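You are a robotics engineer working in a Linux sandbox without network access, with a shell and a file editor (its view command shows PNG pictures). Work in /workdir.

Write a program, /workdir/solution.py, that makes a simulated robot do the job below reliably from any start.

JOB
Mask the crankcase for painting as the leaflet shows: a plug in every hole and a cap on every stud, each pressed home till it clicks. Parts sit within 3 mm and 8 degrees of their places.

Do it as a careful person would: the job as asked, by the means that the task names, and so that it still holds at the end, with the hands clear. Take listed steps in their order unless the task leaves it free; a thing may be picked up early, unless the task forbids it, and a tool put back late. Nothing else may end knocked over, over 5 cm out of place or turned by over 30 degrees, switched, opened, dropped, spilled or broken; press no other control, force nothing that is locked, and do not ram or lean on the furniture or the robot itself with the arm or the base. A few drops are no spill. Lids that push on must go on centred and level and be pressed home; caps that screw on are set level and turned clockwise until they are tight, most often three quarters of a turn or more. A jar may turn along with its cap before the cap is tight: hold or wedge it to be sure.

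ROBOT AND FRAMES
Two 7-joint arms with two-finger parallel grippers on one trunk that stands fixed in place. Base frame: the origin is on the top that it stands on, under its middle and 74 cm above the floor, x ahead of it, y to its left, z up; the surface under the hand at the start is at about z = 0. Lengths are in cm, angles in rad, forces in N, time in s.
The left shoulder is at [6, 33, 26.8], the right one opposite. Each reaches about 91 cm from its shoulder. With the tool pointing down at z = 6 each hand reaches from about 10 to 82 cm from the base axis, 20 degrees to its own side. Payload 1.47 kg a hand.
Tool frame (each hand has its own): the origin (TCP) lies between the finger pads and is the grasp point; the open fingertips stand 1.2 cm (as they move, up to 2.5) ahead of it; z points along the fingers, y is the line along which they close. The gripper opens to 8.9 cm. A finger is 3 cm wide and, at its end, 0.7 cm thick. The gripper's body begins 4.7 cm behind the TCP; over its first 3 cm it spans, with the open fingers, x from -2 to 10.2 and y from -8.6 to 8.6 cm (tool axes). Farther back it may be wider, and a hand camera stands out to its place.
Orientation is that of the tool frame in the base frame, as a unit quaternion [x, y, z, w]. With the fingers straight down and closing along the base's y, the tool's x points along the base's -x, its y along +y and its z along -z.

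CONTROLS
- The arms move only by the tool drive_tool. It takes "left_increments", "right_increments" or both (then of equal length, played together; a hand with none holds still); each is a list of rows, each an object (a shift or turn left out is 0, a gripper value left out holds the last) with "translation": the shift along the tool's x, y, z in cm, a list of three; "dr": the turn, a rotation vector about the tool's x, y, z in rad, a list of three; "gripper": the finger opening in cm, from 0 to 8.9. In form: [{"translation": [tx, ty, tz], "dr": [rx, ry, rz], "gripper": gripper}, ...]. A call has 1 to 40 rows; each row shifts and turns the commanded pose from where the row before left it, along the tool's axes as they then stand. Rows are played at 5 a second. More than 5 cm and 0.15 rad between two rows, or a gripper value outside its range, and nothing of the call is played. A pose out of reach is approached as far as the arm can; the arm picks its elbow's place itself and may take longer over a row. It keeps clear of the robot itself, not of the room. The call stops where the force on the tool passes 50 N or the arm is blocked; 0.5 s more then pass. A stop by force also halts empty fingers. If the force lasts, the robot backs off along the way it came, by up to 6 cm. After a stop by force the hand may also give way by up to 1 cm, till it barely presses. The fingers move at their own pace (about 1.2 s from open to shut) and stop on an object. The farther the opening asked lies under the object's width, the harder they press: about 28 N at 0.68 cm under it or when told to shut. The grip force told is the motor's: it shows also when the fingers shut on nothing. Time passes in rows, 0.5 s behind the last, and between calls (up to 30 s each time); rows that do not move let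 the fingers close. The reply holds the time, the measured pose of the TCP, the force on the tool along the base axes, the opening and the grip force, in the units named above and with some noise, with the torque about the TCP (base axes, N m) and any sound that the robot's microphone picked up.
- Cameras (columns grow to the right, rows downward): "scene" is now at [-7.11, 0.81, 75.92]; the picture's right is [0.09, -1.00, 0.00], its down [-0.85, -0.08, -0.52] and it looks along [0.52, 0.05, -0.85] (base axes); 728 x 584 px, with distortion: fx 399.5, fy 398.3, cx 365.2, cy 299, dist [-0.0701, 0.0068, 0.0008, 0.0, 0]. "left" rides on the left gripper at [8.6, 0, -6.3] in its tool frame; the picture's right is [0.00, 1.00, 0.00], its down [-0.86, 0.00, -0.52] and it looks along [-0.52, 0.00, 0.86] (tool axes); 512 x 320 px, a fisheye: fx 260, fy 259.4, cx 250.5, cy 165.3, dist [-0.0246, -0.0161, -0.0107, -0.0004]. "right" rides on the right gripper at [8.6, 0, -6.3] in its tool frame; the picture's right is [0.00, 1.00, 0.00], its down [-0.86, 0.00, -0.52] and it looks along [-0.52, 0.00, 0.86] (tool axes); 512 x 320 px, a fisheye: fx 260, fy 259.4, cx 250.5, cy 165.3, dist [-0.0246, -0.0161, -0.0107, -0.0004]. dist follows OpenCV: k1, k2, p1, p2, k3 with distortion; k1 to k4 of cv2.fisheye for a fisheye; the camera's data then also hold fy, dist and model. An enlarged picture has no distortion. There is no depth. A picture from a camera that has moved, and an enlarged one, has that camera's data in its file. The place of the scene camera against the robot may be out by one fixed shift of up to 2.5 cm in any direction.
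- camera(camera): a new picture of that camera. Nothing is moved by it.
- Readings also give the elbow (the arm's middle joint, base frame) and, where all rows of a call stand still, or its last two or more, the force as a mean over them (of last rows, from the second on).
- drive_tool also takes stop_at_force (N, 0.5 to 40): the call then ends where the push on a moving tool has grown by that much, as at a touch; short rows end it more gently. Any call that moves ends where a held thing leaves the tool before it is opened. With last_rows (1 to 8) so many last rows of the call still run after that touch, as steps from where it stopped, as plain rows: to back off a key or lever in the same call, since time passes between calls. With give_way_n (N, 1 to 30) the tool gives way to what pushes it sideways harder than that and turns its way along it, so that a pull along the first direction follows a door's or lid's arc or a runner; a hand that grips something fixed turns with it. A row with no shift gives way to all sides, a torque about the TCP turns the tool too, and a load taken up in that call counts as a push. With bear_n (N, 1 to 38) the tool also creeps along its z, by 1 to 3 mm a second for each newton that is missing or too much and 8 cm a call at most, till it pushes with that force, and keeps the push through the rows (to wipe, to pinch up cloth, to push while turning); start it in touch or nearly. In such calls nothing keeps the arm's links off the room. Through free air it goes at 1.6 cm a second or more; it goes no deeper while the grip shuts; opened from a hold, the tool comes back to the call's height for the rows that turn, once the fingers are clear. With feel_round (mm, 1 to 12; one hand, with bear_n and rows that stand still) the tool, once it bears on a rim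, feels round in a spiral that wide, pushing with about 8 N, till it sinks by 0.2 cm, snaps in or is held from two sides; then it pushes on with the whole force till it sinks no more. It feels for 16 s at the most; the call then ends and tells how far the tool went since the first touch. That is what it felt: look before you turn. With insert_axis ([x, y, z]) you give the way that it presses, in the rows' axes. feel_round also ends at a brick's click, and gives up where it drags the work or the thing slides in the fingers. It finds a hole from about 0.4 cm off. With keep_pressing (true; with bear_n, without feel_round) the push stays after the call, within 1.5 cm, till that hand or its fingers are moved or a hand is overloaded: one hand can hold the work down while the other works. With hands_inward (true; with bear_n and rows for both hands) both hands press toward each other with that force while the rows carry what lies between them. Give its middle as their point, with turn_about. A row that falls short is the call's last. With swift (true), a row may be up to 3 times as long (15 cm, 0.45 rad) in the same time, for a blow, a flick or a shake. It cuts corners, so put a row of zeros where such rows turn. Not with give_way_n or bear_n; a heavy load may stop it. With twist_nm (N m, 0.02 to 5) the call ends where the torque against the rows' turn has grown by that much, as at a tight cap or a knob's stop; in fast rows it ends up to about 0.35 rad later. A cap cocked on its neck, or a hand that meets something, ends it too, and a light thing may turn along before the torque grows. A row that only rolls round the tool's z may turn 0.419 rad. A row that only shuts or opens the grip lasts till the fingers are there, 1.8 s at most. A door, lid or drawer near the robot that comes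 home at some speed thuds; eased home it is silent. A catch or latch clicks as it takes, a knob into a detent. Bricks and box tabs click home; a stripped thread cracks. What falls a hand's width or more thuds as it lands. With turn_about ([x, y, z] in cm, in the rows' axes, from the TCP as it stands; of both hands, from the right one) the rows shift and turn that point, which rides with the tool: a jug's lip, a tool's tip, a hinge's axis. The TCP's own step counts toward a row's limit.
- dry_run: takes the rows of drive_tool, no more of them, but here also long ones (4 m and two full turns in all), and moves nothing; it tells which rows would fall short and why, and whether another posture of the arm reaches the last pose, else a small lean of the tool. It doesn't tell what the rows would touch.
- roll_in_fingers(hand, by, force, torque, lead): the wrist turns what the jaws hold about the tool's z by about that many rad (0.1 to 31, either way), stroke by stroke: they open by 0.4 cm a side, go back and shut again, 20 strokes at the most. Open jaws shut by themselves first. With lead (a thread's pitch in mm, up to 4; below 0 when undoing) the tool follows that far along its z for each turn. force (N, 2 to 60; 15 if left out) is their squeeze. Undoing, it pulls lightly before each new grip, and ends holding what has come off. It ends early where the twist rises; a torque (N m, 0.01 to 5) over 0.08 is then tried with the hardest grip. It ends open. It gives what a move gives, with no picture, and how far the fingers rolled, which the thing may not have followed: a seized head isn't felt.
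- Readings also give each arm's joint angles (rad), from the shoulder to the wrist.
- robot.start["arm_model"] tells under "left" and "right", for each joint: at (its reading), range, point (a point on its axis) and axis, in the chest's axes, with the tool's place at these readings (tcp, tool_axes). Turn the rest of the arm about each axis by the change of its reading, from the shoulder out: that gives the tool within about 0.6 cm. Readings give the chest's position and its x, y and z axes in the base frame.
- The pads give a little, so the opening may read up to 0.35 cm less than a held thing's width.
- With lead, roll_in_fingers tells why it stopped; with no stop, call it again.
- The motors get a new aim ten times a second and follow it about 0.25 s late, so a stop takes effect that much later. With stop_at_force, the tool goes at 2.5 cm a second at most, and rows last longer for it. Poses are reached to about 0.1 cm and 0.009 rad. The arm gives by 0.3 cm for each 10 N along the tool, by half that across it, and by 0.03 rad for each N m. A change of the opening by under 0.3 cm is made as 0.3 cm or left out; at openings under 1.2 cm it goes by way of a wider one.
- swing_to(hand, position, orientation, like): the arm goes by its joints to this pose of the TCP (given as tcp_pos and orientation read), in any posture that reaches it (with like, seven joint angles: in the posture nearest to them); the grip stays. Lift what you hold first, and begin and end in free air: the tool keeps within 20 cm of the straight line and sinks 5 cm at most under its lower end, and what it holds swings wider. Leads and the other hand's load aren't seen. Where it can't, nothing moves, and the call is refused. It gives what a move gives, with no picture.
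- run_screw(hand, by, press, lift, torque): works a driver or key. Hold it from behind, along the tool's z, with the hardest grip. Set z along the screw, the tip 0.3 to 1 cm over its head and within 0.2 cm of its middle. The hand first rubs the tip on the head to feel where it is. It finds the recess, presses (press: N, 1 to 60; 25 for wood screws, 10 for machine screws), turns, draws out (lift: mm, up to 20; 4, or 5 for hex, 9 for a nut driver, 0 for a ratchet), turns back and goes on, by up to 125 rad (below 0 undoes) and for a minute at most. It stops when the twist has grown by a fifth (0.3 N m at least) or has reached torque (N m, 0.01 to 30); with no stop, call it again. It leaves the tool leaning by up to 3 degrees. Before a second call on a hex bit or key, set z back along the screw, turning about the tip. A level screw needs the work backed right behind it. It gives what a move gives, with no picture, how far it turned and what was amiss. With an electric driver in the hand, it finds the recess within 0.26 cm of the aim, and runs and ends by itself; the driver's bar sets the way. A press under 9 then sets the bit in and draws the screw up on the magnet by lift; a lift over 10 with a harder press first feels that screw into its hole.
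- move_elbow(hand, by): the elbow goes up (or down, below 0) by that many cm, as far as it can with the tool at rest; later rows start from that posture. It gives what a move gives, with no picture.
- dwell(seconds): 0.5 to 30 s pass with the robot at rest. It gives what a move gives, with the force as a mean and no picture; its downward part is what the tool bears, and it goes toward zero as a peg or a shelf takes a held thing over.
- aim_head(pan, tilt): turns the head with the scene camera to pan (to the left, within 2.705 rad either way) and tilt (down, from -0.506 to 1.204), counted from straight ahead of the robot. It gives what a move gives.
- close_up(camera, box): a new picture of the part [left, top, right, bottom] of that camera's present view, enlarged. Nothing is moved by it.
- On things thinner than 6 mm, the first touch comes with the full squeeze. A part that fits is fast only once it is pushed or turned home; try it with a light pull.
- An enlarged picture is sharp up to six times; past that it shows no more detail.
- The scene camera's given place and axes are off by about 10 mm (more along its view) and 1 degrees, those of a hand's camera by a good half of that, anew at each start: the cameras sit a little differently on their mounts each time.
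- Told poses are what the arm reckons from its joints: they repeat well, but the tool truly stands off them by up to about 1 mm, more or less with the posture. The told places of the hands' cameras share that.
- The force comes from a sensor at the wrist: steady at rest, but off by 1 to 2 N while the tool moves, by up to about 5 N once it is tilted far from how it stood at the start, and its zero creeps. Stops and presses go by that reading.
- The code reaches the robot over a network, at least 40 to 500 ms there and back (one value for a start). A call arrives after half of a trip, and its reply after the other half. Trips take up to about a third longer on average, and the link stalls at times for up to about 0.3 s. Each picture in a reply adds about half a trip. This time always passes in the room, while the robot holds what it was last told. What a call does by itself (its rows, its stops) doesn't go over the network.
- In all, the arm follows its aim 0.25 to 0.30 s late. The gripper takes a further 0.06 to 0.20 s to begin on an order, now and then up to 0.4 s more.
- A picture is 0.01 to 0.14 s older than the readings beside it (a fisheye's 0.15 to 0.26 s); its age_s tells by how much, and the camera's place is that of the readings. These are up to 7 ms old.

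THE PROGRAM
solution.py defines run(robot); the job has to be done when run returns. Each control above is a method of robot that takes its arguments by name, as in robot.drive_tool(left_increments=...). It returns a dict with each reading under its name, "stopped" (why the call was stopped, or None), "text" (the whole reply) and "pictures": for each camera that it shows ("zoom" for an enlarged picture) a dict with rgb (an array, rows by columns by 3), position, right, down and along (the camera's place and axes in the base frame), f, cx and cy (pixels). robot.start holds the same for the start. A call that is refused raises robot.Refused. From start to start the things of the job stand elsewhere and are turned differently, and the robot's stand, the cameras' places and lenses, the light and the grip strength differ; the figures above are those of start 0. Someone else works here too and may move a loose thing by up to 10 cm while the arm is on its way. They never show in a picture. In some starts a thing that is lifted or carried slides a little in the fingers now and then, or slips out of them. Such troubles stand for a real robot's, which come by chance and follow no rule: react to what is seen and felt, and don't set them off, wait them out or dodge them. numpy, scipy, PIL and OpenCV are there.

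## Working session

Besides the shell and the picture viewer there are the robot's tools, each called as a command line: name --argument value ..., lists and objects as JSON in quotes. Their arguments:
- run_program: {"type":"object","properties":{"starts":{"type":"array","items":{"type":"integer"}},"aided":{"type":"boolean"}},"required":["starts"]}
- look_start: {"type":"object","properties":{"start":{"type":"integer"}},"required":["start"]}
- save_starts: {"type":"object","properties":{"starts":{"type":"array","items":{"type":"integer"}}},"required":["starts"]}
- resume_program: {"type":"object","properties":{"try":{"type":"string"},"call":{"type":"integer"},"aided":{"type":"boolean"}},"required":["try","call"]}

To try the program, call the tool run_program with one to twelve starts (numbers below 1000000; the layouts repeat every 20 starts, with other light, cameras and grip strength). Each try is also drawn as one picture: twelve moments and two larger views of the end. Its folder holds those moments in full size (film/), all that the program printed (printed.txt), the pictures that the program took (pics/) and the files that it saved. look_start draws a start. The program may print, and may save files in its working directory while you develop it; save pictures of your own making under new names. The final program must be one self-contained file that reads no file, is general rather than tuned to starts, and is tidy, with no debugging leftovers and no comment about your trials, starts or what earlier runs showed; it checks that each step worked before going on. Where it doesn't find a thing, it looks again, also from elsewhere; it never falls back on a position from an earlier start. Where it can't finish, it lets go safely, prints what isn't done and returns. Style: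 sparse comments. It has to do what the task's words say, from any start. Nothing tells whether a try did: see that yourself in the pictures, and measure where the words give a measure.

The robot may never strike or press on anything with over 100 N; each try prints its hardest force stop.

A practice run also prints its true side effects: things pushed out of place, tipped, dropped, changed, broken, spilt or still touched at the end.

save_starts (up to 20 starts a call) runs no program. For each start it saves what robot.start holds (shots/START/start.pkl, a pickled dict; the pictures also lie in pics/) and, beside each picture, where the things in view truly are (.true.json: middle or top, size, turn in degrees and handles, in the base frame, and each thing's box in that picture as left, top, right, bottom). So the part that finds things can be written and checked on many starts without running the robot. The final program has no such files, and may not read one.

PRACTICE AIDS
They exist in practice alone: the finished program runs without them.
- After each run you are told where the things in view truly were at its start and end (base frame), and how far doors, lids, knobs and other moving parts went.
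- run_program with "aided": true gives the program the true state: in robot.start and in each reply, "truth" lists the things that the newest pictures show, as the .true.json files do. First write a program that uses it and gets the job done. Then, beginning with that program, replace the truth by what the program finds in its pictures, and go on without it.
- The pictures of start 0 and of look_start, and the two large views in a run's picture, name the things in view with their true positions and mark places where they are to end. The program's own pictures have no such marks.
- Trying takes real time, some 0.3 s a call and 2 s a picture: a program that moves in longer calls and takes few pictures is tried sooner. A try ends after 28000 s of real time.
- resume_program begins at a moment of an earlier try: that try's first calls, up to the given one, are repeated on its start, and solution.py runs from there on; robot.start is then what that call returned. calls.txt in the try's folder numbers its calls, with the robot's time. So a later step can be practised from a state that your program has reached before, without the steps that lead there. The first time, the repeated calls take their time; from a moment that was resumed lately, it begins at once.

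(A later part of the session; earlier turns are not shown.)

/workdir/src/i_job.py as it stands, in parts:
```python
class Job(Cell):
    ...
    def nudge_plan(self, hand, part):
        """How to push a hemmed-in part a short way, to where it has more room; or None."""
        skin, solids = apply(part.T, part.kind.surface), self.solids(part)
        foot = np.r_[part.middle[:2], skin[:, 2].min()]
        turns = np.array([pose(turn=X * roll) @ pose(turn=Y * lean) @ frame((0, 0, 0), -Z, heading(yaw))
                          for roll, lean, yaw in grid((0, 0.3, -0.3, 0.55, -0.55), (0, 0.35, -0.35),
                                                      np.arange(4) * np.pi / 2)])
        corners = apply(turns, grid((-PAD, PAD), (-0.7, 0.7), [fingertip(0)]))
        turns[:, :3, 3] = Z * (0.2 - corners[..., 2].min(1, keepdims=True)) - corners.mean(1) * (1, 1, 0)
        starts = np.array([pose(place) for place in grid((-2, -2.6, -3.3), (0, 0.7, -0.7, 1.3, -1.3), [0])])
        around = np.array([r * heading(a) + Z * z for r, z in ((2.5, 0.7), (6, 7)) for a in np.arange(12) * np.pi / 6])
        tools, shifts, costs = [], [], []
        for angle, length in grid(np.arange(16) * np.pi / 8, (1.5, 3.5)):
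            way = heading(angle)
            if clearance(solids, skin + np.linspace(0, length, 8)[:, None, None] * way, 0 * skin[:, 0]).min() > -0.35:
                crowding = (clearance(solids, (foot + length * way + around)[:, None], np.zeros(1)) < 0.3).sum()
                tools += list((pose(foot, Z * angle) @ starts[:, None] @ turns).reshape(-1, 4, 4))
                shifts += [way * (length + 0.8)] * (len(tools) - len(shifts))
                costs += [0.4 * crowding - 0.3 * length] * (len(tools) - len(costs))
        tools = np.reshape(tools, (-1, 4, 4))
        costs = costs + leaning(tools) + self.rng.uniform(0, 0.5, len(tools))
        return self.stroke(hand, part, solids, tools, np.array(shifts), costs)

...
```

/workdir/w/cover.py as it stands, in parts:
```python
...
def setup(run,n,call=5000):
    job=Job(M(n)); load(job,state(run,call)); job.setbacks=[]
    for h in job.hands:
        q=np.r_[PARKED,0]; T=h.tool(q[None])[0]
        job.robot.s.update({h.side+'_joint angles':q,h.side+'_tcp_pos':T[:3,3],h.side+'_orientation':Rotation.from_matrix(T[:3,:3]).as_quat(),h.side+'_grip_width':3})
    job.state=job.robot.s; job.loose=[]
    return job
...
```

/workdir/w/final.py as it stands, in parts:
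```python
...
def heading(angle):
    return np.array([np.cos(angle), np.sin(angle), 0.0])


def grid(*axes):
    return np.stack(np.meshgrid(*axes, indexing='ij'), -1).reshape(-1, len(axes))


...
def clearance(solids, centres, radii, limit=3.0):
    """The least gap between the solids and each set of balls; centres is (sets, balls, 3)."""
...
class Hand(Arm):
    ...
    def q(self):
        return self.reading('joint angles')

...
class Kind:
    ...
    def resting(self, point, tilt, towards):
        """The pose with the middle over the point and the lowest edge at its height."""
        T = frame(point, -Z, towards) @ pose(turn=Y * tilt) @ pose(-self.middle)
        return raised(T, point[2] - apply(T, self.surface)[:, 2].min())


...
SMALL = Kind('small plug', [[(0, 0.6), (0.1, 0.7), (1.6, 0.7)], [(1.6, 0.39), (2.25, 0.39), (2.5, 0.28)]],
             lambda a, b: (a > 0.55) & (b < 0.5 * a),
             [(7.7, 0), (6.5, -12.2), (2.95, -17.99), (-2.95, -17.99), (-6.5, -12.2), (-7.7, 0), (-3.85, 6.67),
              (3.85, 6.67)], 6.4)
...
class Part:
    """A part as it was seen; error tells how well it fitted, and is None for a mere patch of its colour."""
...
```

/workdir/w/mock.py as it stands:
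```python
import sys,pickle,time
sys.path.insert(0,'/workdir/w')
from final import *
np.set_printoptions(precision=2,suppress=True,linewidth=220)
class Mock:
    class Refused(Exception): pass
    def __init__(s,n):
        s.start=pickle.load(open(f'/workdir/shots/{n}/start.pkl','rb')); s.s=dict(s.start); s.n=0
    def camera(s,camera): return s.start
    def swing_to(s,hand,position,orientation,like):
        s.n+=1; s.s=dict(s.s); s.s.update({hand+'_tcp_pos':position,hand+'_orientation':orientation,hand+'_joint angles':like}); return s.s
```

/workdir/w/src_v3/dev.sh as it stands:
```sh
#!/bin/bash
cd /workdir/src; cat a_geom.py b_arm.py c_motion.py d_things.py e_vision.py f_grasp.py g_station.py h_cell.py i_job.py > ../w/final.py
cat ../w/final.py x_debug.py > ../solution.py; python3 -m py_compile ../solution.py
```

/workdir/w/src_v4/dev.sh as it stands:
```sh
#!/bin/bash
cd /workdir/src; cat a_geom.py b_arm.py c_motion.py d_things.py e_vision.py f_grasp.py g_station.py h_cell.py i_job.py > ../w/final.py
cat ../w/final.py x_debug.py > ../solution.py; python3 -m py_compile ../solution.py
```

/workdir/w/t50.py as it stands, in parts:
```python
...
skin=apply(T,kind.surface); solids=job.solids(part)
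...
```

```bash
cd /workdir/w; export OMP_NUM_THREADS=1; python3 - <<'E'
import re
s=open('../src/i_job.py').read()
old=s[s.index("        tools, shifts, costs = [], [], []\n        for angle, length"):s.index("                crowding =")]
new='''        tools, shifts, costs = [], [], []
        least = min(clearance(solids, skin[None], 0 * skin[:, 0])[0] - 0.1, -0.35)
        for angle, length in grid(np.arange(16) * np.pi / 8, (1.5, 3.5)):
            way = heading(angle)
            if clearance(solids, skin + np.linspace(0, length, 8)[:, None, None] * way, 0 * skin[:, 0]).min() > least:
'''
open('../src/i_job.py','w').write(s.replace(old,new))
E
../src/dev.sh; time python3 t50.py; sed -n '/\[46[0-9] /,/\[55[0-9] /p' ../runs/026_start60/log.txt | cut -c1-220 | head -60; cat show.py; ls ../runs/026_start60/pics | sed -n 60,110p
```

```text
board [36.3   2.95  0.  ] [0. 0. 0.] [16.28 36.  ]
[[ 0.5   0.   -0.87 54.28]
 [ 0.    1.    0.    2.95]
 [ 0.87  0.    0.5   0.  ]
 [ 0.    0.    0.    1.  ]] [(31, np.float64(20.19999999999803), 0), (0.55, np.float64(-22.70000000000157), -8)]
local [19.65 20.98  0.  ] leaflet [[ 18.93 -22.4    1.65]
 [ 33.48 -22.4   26.85]
 [ 33.48  19.9   26.85]
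 [ 18.93  19.9    1.65]]
start clearance [-0.0, -0.44]
0 [-0.44, -0.44]
22 [-0.44, -0.44]
45 [-0.44, -0.44]
68 [-0.44, -0.44]
90 [-0.44, -0.44]
112 [-0.44, -0.44]
135 [-0.44, -0.47]
158 [-0.44, -0.5]
180 [-0.44, -0.5]
202 [-0.44, -0.5]
225 [-0.68, -0.68]
247 [-0.96, -1.07]
270 [-1.12, -1.67]
292 [-1.01, -2.32]
315 [-1.35, -2.21]
338 [-1.01, -1.78]
18000 352 342
[np.int64(172), np.int64(172), np.int64(57), 0]
18000 352 342
[np.int64(172), np.int64(172), np.int64(57), 0]
[460 355] FOLLOW 0.000 -0.000 -0.000 
[460 355] survey 0.4s st(42.5,-26.3) st(32.6,-32.2) st(48.9,4.8) st(50.3,-7.5) wi(39.7,-34.7) la(31.6,-21.1) la(35.5,-14.3) me(33.6,38.7) me(41.6,32.8) sm(55.7,23.8)
[460 355] ==== fill small plug clock 730.9
[463 357]   travel l [51.72 30.49  9.46] 0.0s
[467 359]   travel l [49.07 19.87  9.5 ] 0.0s
[469 361] inspect left [55.68 23.8   0.9 ] 0.7s small plug [55.95 23.93  0.7 ] tilt 90 az 33 e 0.024 True
[469 361] plan  0.0s none
[469 361] plan  0.0s none
[469 361] slide plan 0.1s (array([53.17, 21.09,  3.5 ]), array([ 0.21, -0.3 , -0.93]), array([0.  , 3.92, 0.  ]))
[470 362]   drive l 2 {} [49.07 19.79  9.49] F [-0.1  0.1  0. ] w 0.0 22.9  
[474 364]   travel l [52.78 21.06  7.93] 0.0s
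[475 365]   drive l 2 {'stop_at_force': 8} [52.73 21.04  5.45] F [-0.3  0.6 -0.6] w 0.0 22.5  
[476 365]   drive l 11 {'stop_at_force': 5} [53.15 21.06  3.47] F [-0.2  0.4 -0.6] w 0.0 22.7  
[477 367]   drive l 28 {'stop_at_force': 5} [53.17 23.93  3.4 ] F [-0.4  0.5 -0.6] w 0.0 22.4  
[478 368]   drive l 13 {'stop_at_force': 5} [53.15 25.14  3.41] F [-0.2  0.5 -0.4] w 0.0 22.7  
[479 368]   drive l 3 {} [52.32 25.13  7.35] F [-0.4  0.4 -0.6] w 0.0 22.4  
[480 369]   drive l 2 {} [52.34 25.12  7.34] F [-0.1  0.5 -0.6] w 3.0 0.0  
[482 370]   travel l [55.94 30.05 10.59] 0.0s
[486 372]   travel l [51.97 33.17  9.29] 0.0s
[488 376] inspect left [55.95 26.55  0.7 ] 0.7s small plug [55.94 23.91  0.7 ] tilt 90 az 34 e 0.025 True
[488 376] plan  0.0s none
[488 376] plan  0.0s none
[488 376] slide plan 0.1s (array([53.17, 21.06,  3.5 ]), array([ 0.21, -0.3 , -0.93]), array([0.  , 3.94, 0.  ]))
[489 377]   drive l 2 {} [51.97 33.16  9.28] F [ 0.3  0.3 -0.3] w 0.0 22.5  
[491 378]   travel l [52.73 21.03  7.92] 0.0s
[492 379]   drive l 2 {'stop_at_force': 8} [52.7  21.06  5.41] F [-0.3  0.7 -0.5] w 0.0 23.1  
[493 380]   drive l 11 {'stop_at_force': 5} [53.18 21.07  3.48] F [-0.3  0.3 -0.5] w 0.0 23.0  
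[494 381]   drive l 27 {'stop_at_force': 5} [53.16 23.84  3.41] F [-0.2  0.3 -0.6] w 0.0 22.6  
[495 382]   drive l 13 {'stop_at_force': 5} [53.13 25.15  3.5 ] F [ 0.   0.4 -0.5] w 0.0 22.7  
[496 382]   drive l 3 {} [52.26 25.14  7.34] F [-0.2  0.6 -0.4] w 0.0 22.8  
[497 383]   drive l 2 {} [52.27 25.17  7.35] F [-0.1  0.5 -0.5] w 3.0 0.1  
[499 384]   travel l [55.91 30.11 10.6 ] 0.0s
[503 386]   travel l [51.93 33.14  9.24] 0.0s
[505 387] inspect left [55.94 26.55  0.7 ] 0.8s small plug [55.95 23.93  0.7 ] tilt 90 az 34 e 0.027 True
[505 387] plan  0.0s none
[505 387] plan  0.0s none
[505 387] slide plan 0.1s (array([53.17, 21.09,  3.5 ]), array([ 0.21, -0.3 , -0.93]), array([0.  , 3.92, 0.  ]))
[506 388]   drive l 2 {} [51.94 33.13  9.27] F [ 0.2  0.2 -0.2] w 0.0 22.6  
[508 390]   travel l [52.7  21.03  8.02] 0.0s
[509 390]   drive l 2 {'stop_at_force': 8} [52.73 21.04  5.43] F [-0.2  0.3 -0.6] w 0.0 22.4  
[510 391]   drive l 11 {'stop_at_force': 5} [53.19 21.09  3.46] F [-0.1  0.4 -0.6] w 0.0 23.2  
[511 393]   drive l 27 {'stop_at_force': 5} [53.15 23.9   3.39] F [-0.1  0.3 -0.5] w 0.0 22.3  
[512 393]   drive l 13 {'stop_at_force': 5} [53.15 25.15  3.41] F [-0.1  0.4 -0.5] w 0.0 22.6  
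[513 394]   drive l 3 {} [52.27 25.13  7.32] F [ 0.   0.5 -0.7] w 0.0 23.1  
[514 394]   drive l 2 {} [52.27 25.13  7.31] F [-0.1  0.4 -0.6] w 3.0 0.0  
[516 396]   travel l [54.01 34.16  9.27] 0.0s
[519 397]   travel l [59.24 34.38 10.98] 0.0s
[521 399] inspect left [55.95 26.55  0.7 ] 0.7s small plug [55.93 23.93  0.7 ] tilt 90 az 34 e 0.02 True
[521 399] plan  0.0s none
[521 399] plan  0.0s none
[521 399] slide plan 0.1s (array([53.17, 21.08,  3.5 ]), array([ 0.21, -0.3 , -0.93]), array([0.  , 3.93, 0.  ]))
[522 400]   drive l 2 {} [59.23 34.39 11.09] F [ 0.2  0.4 -0.4] w 0.0 23.2  
[524 401]   travel l [52.81 21.11  7.99] 0.0s
[525 402]   drive l 2 {'stop_at_force': 8} [52.78 21.13  5.43] F [-0.2  0.5 -0.8] w 0.0 22.5  
[526 403]   drive l 11 {'stop_at_force': 5} [53.26 21.1   3.47] F [-0.1  0.5 -0.5] w 0.0 22.9  
[527 405]   drive l 28 {'stop_at_force': 5} [53.21 23.96  3.42] F [ 0.   0.3 -0.6] w 0.0 22.6  
[528 406]   drive l 13 {'stop_at_force': 5} [53.2  25.11  3.41] F [ 0.   0.5 -0.4] w 0.0 22.8  
[529 406]   drive l 3 {} [52.3  25.13  7.31] F [ 0.1  0.4 -0.6] w 0.0 23.1  
[530 406]   drive l 2 {} [52.33 25.11  7.3 ] F [-0.1  0.3 -0.7] w 3.0 0.0  
[532 408]   travel l [54.   34.19  9.3 ] 0.0s
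import sys,glob,json,numpy as np,cv2
sys.path.insert(0,'/workdir/w')
def files(run):
    d=f'/workdir/runs/{run}'
    calls=[int(l.split()[0]) for l in open(d+'/calls.txt') if 'close_up' in l]
    fs=sorted(glob.glob(d+'/pics/*zoom.png'),key=lambda f:int(f.split('/')[-1].split('_')[0]))
    return dict(zip(calls[-len(fs):],fs))
def pic(f):
    d=json.load(open(f[:-4]+'.json')); d['rgb']=cv2.imread(f)[...,::-1].copy(); return d
def view(f,mount=np.eye(4),z=2.5):
    from final import View
    p=pic(f); e,a=np.array(p['position']),np.array(p['along']); return View(p,mount,e+a*(z-e[2])/a[2])
def sheet(ims,cols,size,out='/workdir/w/m.png'):
    ims=[cv2.resize(i,(size,size),interpolation=cv2.INTER_AREA) for i in ims]
    while len(ims)%cols: ims.append(ims[0]*0)
    cv2.imwrite(out,np.vstack([np.hstack(ims[i:i+cols]) for i in range(0,len(ims),cols)]))
if __name__=='__main__':
    run,cols,size,kind=sys.argv[1],int(sys.argv[2]),int(sys.argv[3]),int(sys.argv[4]); F=files(run); ims=[]
    for a in sys.argv[5:]:
        back=a.count('-'); c=int(a.strip('-')); c=[k for k in F if k<=c][-1-back]
        im=cv2.imread(F[c])
        if kind>=0:
            from final import View,KINDS
            f=view(F[c]).field(KINDS[kind]); im[np.abs(f)<.7]=(255,255,0)
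        cv2.putText(im,str(c),(5,28),0,1,(255,0,255),2); ims.append(im)
    sheet(ims,cols,size)
1019_zoom.png
1023_zoom.json
1023_zoom.png
1036_zoom.json
1036_zoom.png
1039_zoom.json
1039_zoom.png
1051_zoom.json
1051_zoom.png
1054_zoom.json
1054_zoom.png
1068_zoom.json
1068_zoom.png
1069_zoom.json
1069_zoom.png
1070_zoom.json
1070_zoom.png
1075_zoom.json
1075_zoom.png
1079_zoom.json
1079_zoom.png
107_zoom.json
107_zoom.png
1094_zoom.json
1094_zoom.png
1097_zoom.json
1097_zoom.png
1109_zoom.json
1109_zoom.png
110_zoom.json
110_zoom.png
1112_zoom.json
1112_zoom.png
1127_zoom.json
1127_zoom.png
1130_zoom.json
1130_zoom.png
1143_zoom.json
1143_zoom.png
1146_zoom.json
1146_zoom.png
1159_zoom.json
1159_zoom.png
115_zoom.json
115_zoom.png
1160_zoom.json
1160_zoom.png
1161_zoom.json
1161_zoom.png
1166_zoom.json
1166_zoom.png
real	0m13.262s
user	0m10.708s
sys	0m2.552s
```

```bash
cd /workdir/w; export OMP_NUM_THREADS=1; python3 show.py 026_start60 2 600 -1 465 469 484 488; cat > t51.py <<'E'
from cover import *
job=setup('026_start60',0)
kind=SMALL; p=np.array([55.95,23.93,0]); T=kind.resting(p,kind.lying,heading(np.radians(33))); part=Part(kind,T,0.01)
job.seated=[q for q in job.seated if q.kind is SMALL]
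for h in job.hands:
    job.loose=[part]; t=time.time()
    for k in range(3):
        r=job.nudge_plan(h,part); print(h.side, r and (r[1][:3,3],r[1][:3,2],r[1][:3,0],r[2]), time.time()-t)
E
python3 t51.py
```

```text
right None 6.7035510540008545
right None 12.9074387550354
right None 19.355450868606567
left (array([57.02, 26.56,  2.97]), array([ 0.11, -0.27, -0.96]), array([-0.37,  0.88, -0.3 ]), array([-2.12, -0.88,  0.  ])) 5.61834979057312
left (array([57.02, 26.56,  2.97]), array([ 0.11, -0.27, -0.96]), array([-0.37,  0.88, -0.3 ]), array([-2.12, -0.88,  0.  ])) 11.335631370544434
left (array([57.02, 26.56,  2.97]), array([ 0.11, -0.27, -0.96]), array([-0.37,  0.88, -0.3 ]), array([-2.12, -0.88,  0.  ])) 17.039648294448853
```

View /workdir/w/m.png

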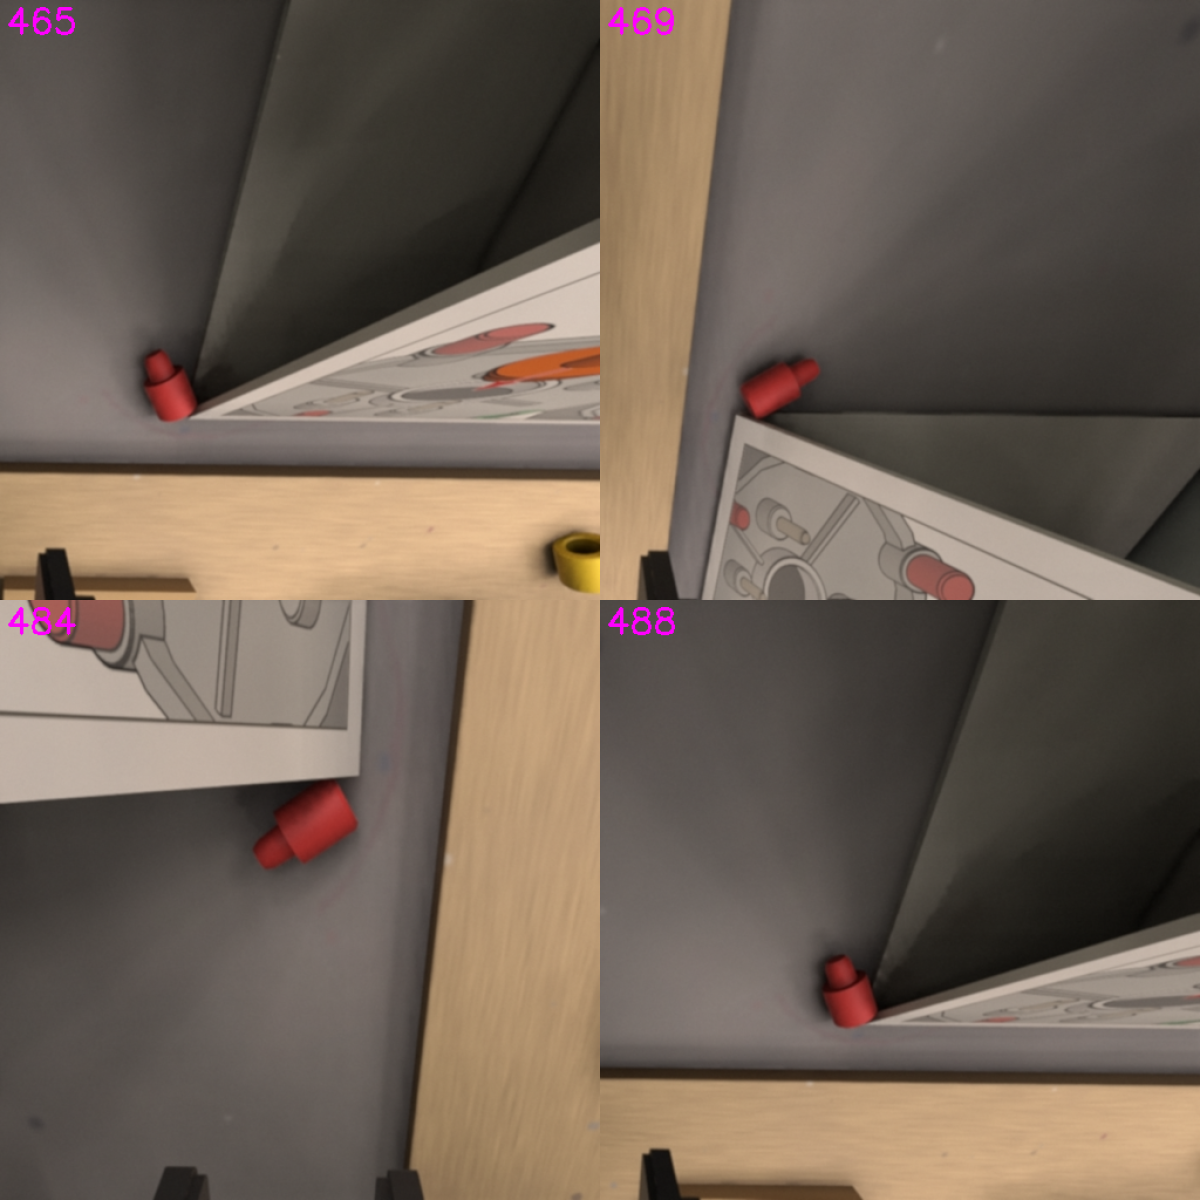

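save_starts --starts '[60]'

```text
shots/60: start.pkl, pics/000_scene.true.json, pics/000_right.true.json, pics/000_left.true.json
```

```bash
cd /workdir; echo /workdir/runs/026_start60/state_460.pkl > resume.txt; sed -n 450,462p runs/026_start60/calls.txt | cut -c1-150; ls shots/60 hook.py
```

```text
450 718.9 s drive_tool
451 720.5 s drive_tool
452 721.8 s drive_tool
453 723.6 s swing_to
454 725.4 s drive_tool
455 727.1 s swing_to
456 729.3 s swing_to
457 730.9 s swing_to
458 731.2 s close_up
459 731.6 s close_up
460 732.1 s close_up
461 734.2 s swing_to
462 735.8 s swing_to
shots/60:
pics
start.pklls: cannot access 'hook.py': No such file or directory
```

resume_program --try "026_start60" --call 457

```text
start 60: the program ran to its end; ended at 1648 s after 569 calls; force stops 0; side effects: none; picture: runs/028_start60/film.png
truly, at the start (base frame, cm): small plug middle [50.5, 29.2, 1.9], turned -125.0 degrees; small plug middle [40.6, 19.3, 1.9], turned 118.0 degrees; small plug middle [43.2, 38.2, 1.9], turned -157.0 degrees; small plug middle [37.0, 23.5, 2.6], turned -90.0 degrees; small plug middle [46.2, 31.9, 1.9], turned -145.0 degrees; small plug middle [50.3, 16.7, 1.9], turned -65.0 degrees; small plug middle [49.9, 38.7, 1.9], turned -172.0 degrees; small plug middle [48.6, 10.5, 1.9], turned 146.0 degrees; medium plug middle [41.2, 32.7, 2.6], turned 59.0 degrees; medium plug middle [33.2, 38.5, 2.6], turned 61.0 degrees; large plug middle [35.4, -14.2, 2.6], turned -80.0 degrees; large plug middle [31.5, -20.9, 2.6], turned -46.0 degrees; wide plug middle [39.4, -34.4, 2.1], turned 37.0 degrees; stud cap middle [50.3, -7.3, 1.9], turned -113.0 degrees; stud cap middle [42.6, -26.2, 1.9], turned 166.0 degrees; stud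 cap middle [48.9, 5.0, 1.9], turned 128.0 degrees
truly, at the end (base frame, cm): small plug middle [33.7, 15.3, 5.2], turned 7.0 degrees; small plug middle [41.4, 15.3, 5.2], turned 175.0 degrees; small plug middle [29.9, 8.6, 5.2], turned 86.0 degrees; small plug middle [45.3, 8.6, 5.2], turned -104.0 degrees; small plug middle [31.1, -3.6, 5.2], turned -161.0 degrees; small plug middle [34.6, -9.4, 5.2], turned -5.0 degrees; small plug middle [44.1, -3.6, 5.2], turned 9.0 degrees; small plug middle [40.5, -9.4, 5.2], turned -72.0 degrees; medium plug middle [33.8, 0.0, 5.3], turned 0.0 degrees; medium plug middle [40.2, -5.4, 5.3], turned 1.0 degrees; large plug middle [39.8, 0.0, 5.3], turned -64.0 degrees; large plug middle [35.4, -5.2, 5.3], turned -31.0 degrees; wide plug middle [37.6, 8.6, 5.3], turned 130.0 degrees; stud cap middle [34.0, 6.1, 6.1], turned 98.0 degrees; stud cap middle [41.2, 6.1, 6.1], turned -53.0 degrees; stud cap middle [34.0, 11.1, 6.1], turned 163.0 degrees
Trying again: the small plug does not slide out
Trying again: the small plug does not slide out
Every plug and cap is home.
```

```bash
cd /workdir; rm resume.txt; awk '/==== fill medium/{exit} {print}' runs/028_start60/log.txt | grep -v "travel" | cut -c1-230 | head -120
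```

```text
[466 283] FOLLOW 0.001 -0.000 0.000 
[466 283] survey 0.5s st(42.5,-26.3) st(32.6,-32.3) st(48.9,4.8) st(50.3,-7.5) wi(39.8,-34.8) la(31.6,-21.1) la(35.5,-14.3) me(33.6,38.7) me(41.6,32.8) sm(55.7,23.8)
[466 283] ==== fill small plug clock 732.2
[475 289] inspect left [55.68 23.8   0.9 ] 0.9s small plug [55.94 23.92  0.7 ] tilt 90 az 33 e 0.031 True
[475 289] plan  0.0s none
[475 290] plan  0.0s none
[475 290] slide plan 0.5s None
[475 292] plan ROUGH 0.5s none
[475 298] nudge plan 6.4s (array([57.02, 26.55,  2.97]), array([ 0.11, -0.27, -0.96]), array([-0.37,  0.88, -0.3 ]), array([-2.12, -0.88,  0.  ]))
[476 301]   drive l 2 {} [53.75 31.35  9.53] F [ 0.1  0.3 -0.4] w 0.0 23.0  
[481 305]   drive l 2 {'stop_at_force': 8} [56.97 26.56  4.9 ] F [ 0.   0.5 -0.4] w 0.0 22.4  
[482 306]   drive l 11 {'stop_at_force': 5} [56.99 26.55  2.95] F [ 0.   0.4 -0.5] w 0.0 22.6  
[483 309]   drive l 24 {'stop_at_force': 5} [54.8  25.64  2.92] F [0.8 1.3 0.7] w 0.0 22.7  
[484 309]   drive l 3 {} [54.73 25.62  6.94] F [ 0.   0.7 -0.3] w 0.0 22.4  
[485 310]   drive l 2 {} [54.77 25.65  6.82] F [ 0.   0.6 -0.3] w 3.0 0.1  
[493 315] inspect left [55.02 23.54  0.7 ] 0.9s small plug [54.16 22.98  0.7 ] tilt 90 az 43 e 0.027 True
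[493 315] plan  0.0s none
[493 315] plan  0.0s none
[493 315] slide plan 0.2s (array([53.17, 20.13,  3.5 ]), array([ 0.21, -0.3 , -0.93]), array([0.  , 4.88, 0.  ]))
[494 316]   drive l 2 {} [51.   30.25  9.3 ] F [ 0.1  0.3 -0.4] w 0.0 22.4  
[498 319]   drive l 2 {'stop_at_force': 8} [52.75 20.1   5.42] F [-0.1  0.4 -0.6] w 0.0 22.6  
[499 319]   drive l 11 {'stop_at_force': 5} [53.02 20.09  4.11] F [-0.2  0.4 -0.4] w 0.0 22.1 stopped in row 7 (left hand): the force on the tool changed by as much as w 
[500 320]   drive l 3 {} [52.14 20.1   8.01] F [ 0.   0.4 -0.5] w 0.0 22.9  
[501 320]   drive l 2 {} [52.14 20.09  8.  ] F [-0.2  0.4 -0.5] w 3.0 0.0  
[501 320] fill_one TROUBLE the small plug does not slide out
[507 324] FOLLOW 0.000 -0.000 0.000 
[507 324] survey 0.5s st(42.5,-26.3) st(32.6,-32.3) st(48.9,4.8) st(50.3,-7.5) wi(39.8,-34.8) la(31.6,-21.1) la(35.5,-14.3) me(33.6,38.7) me(41.6,32.8) sm(53.8,23.1)
[507 324] ==== fill small plug clock 816.3
[515 329] inspect left [53.84 23.13  0.9 ] 1.0s small plug [53.82 23.3   0.7 ] tilt 90 az 40 e 0.028 True
[515 329] plan  0.0s none
[515 329] plan  0.0s none
[515 329] slide plan 0.2s (array([53.17, 20.45,  3.5 ]), array([ 0.21, -0.3 , -0.93]), array([0.  , 4.56, 0.  ]))
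[516 330]   drive l 2 {} [57.24 30.97 11.26] F [ 0.2  0.4 -0.3] w 0.0 22.7  
[523 335]   drive l 2 {'stop_at_force': 8} [52.79 20.39  5.46] F [-0.1  0.5 -0.4] w 0.0 22.5  
[524 336]   drive l 11 {'stop_at_force': 5} [53.08 20.42  4.  ] F [ 0.1  0.5 -0.5] w 0.0 22.8 stopped in row 9 (left hand): the force on the tool changed by as much as w 
[525 336]   drive l 3 {} [52.16 20.41  7.91] F [-0.2  0.4 -0.7] w 0.0 22.7  
[526 337]   drive l 2 {} [52.21 20.45  7.94] F [-0.1  0.6 -0.3] w 3.0 0.1  
[526 337] fill_one TROUBLE the small plug does not slide out
[532 340] FOLLOW 0.000 -0.000 -0.000 
[532 340] survey 0.4s st(42.5,-26.3) st(32.6,-32.3) st(50.2,-7.4) st(48.9,4.8) wi(39.8,-34.8) la(31.6,-21.1) la(35.5,-14.4) me(33.6,38.7) me(41.6,32.8) sm(53.8,23.1)
[532 340] ==== fill small plug clock 856.0
[541 346] inspect right [53.84 23.14  0.9 ] 0.8s small plug [53.91 23.26  0.7 ] tilt 90 az 41 e 0.031 True
[541 346] plan  0.0s none
[541 347] plan  0.0s none
[541 347] slide plan 0.2s (array([53.14, 19.63,  3.38]), array([ 0.22,  0.  , -0.98]), array([0. , 4.6, 0. ]))
[542 347]   drive r 2 {} [49.87 16.5   9.4 ] F [-0.3  0.1 -0.2] w 0.0 23.1  
[544 349]   drive r 2 {'stop_at_force': 8} [52.72 19.67  5.33] F [-0.6  0.2 -0.5] w 0.0 22.7  
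[545 350]   drive r 11 {'stop_at_force': 5} [53.1  19.6   3.37] F [-0.1  0.2 -0.4] w 0.0 22.4  
[546 352]   drive r 27 {'stop_at_force': 5} [53.1  22.34  3.37] F [-0.6  0.3 -0.6] w 0.0 23.1  
[547 355]   drive r 19 {'stop_at_force': 5} [53.14 24.27  3.55] F [-1.2 -1.5  2.8] w 0.0 22.8  
[548 355]   drive r 3 {} [52.26 24.3   7.32] F [-0.6  0.3  0.1] w 0.0 22.5  
[549 356]   drive r 2 {} [52.26 24.28  7.29] F [-0.6  0.6 -0.5] w 3.0 0.0  
[555 360] inspect right [53.91 26.55  0.7 ] 1.1s small plug [54.3  26.69  0.7 ] tilt 90 az 23 e 0.015 True
[555 360] plan  0.0s none
[555 361] plan  0.9s 
      cost 2.90 ang 75 G [-2.11  0.    1.78] w 1.4/2.2 tool [54.6  26.81  2.97] z [ 0.24  0.1  -0.97] q [ 1.02  1.19 -0.25  0.71  0.12  1.02  0.5 ] 
      cost 1.93 ang 75 G [-2.11  0.    1.78] w 1.4/2.6 tool [ 47.36 -14.27   4.17] z [-0.13  0.22 -0.97] q [ 0.57  0.21 -0.25  2.23  0.43  0.81 -2.08]
[556 362]   drive r 2 {} [50.76 18.75 10.9 ] F [-0.6  0.6 -0.6] w 2.19 0.0  
[560 363]   single fit small plug [54.25 26.7   0.7 ] tilt 90 az 23 e 0.006 moved [-0.04  0.01 -0.  ]
[561 364]   drive r 2 {'stop_at_force': 8} [54.55 26.81  4.98] F [-0.4  0.3 -0.2] w 2.19 0.0  
[562 365]   drive r 7 {'stop_at_force': 5} [54.54 26.83  2.96] F [-0.8  0.4 -0.1] w 2.19 0.1  
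[563 365]   drive r 2 {} [54.53 26.86  3.  ] F [-0.6  0.3 -0.4] w 1.32 28.5  
[564 366]   drive r 2 {'stop_at_force': 9} [54.55 26.83  4.98] F [-0.3  0.5 -0.9] w 1.32 27.5  
[565 367]   drive r 2 {} [54.47 26.8   7.52] F [-0.4  0.4 -0.7] w 1.32 27.9  
[570 373]   drive r 3 {'stop_at_force': 4} [ 47.33 -14.23   5.2 ] F [-0.6  0.6 -0.2] w 1.32 27.7  
[571 376]   drive r 12 {'stop_at_force': 3} [ 47.34 -14.2    4.1 ] F [-0.4  0.8  0.3] w 1.32 28.1 stopped in row 12 (right hand): the force on the tool changed by as much as 
[572 376]   drive r 1 {} [ 47.34 -14.2    4.1 ] F [-0.7  0.5  0.1] w 1.32 27.4  
[573 377]   drive r 2 {} [ 47.34 -14.2    4.1 ] F [-0.5  0.5 -0.1] w 2.59 0.1  
[574 378]   drive r 2 {} [ 47.31 -14.25   6.09] F [-0.4  0.2 -0.6] w 2.59 0.1  
[575 378]   drive r 2 {} [ 47.33 -14.27   8.58] F [-0.8  0.2 -0.8] w 2.59 0.0  
[581 382] inspect right [ 47.5  -14.48   1.8 ] 0.9s small plug [ 47.47 -14.34   1.9 ] tilt 90 az 120 e 0.01 True
[581 382] plan  0.2s 
      cost 3.48 ang 30 G [-1.38  0.    1.63] w 1.4/2.6 tool [ 48.47 -16.04   3.91] z [-0.43  0.75 -0.5 ] q [-0.23  0.6   0.25  1.89  0.74  1.38 -2.5 ] 
      cost 0.47 ang 30 G [-1.38  0.    1.63] w 1.4/2.6 tool [45.42 -5.16  7.12] z [-0.35  0.35 -0.87] q [0.18 0.33 0.25 2.   0.47 1.07 0.93]
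[582 383]   drive r 2 {} [ 49.37 -21.98  10.32] F [-0.5  0.4 -0.5] w 2.59 0.1  
[587 385]   single fit small plug [ 47.44 -14.33   1.9 ] tilt 90 az 120 e 0.006 moved [-0.04  0.02  0.  ]
[588 386]   drive r 2 {'stop_at_force': 8} [ 48.44 -16.     5.89] F [-0.7 -0.1  0.1] w 2.59 0.0  
[589 386]   drive r 7 {'stop_at_force': 5} [ 48.45 -16.02   3.92] F [-0.5  0.3 -0.1] w 2.59 0.2  
[590 387]   drive r 2 {} [ 48.44 -16.02   3.91] F [-0.7  0.2  0. ] w 1.32 27.5  
[591 388]   drive r 2 {'stop_at_force': 9} [ 48.4  -16.01   5.92] F [-0.6  0.3 -0.3] w 1.32 28.1  
[592 389]   drive r 2 {} [ 48.4  -15.98   8.39] F [-0.6  0.4  0. ] w 1.32 28.1  
[592 389] insert level [45.42 -5.16  7.12]
[596 393]   drive r 3 {'stop_at_force': 6} [45.4  -5.17  8.42] F [-0.9  0.4 -0.2] w 1.35 28.3  
[597 396]   drive r 16 {'stop_at_force': 6} [45.45 -5.16  7.24] F [-1.2  0.   0.5] w 1.35 28.1 stopped in row 16 (right hand): the force on the tool changed by as much as 
[598 397]   drive r 1 {} [45.44 -5.16  7.23] F [-0.6 -0.3  3.6] w 1.35 27.7  
[599 398]   drive r 1 {} [45.47 -5.13  7.22] F [-2.5 -1.5  9.6] w 1.35 28.3  
[600 398]   drive r 1 {} [45.48 -5.12  7.21] F [-2.5 -1.  13. ] w 1.35 28.3  
[601 399]   drive r 1 {} [45.52 -5.11  7.17] F [-4.8 -2.9 19.3] w 1.35 27.9  
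[602 400]   drive r 1 {} [45.47 -5.13  7.07] F [-4.6 -1.5 20.9] w 1.35 27.2  ['heard: snap']
[603 401]   drive r 1 {} [45.46 -5.13  7.07] F [ 1.5  1.1 -1. ] w 1.35 28.1  
[604 402]   drive r 2 {} [45.4  -5.15  7.08] F [-0.6  0.2  0.5] w 2.57 0.1  
[605 402]   drive r 2 {} [45.37 -5.14  9.06] F [-0.6  0.7 -0.2] w 2.57 0.0  
[606 403]   drive r 2 {} [45.4  -5.14 11.59] F [-0.8  0.3 -0.4] w 2.57 0.1  
[612 406] FOLLOW 0.002 0.004 0.002 
[612 406] survey 0.4s st(32.6,-32.3) st(42.5,-26.3) st(48.9,4.8) st(50.3,-7.5) wi(39.8,-34.8) la(31.6,-21.1) la(35.5,-14.3) me(33.6,38.7) me(41.6,32.8)
```

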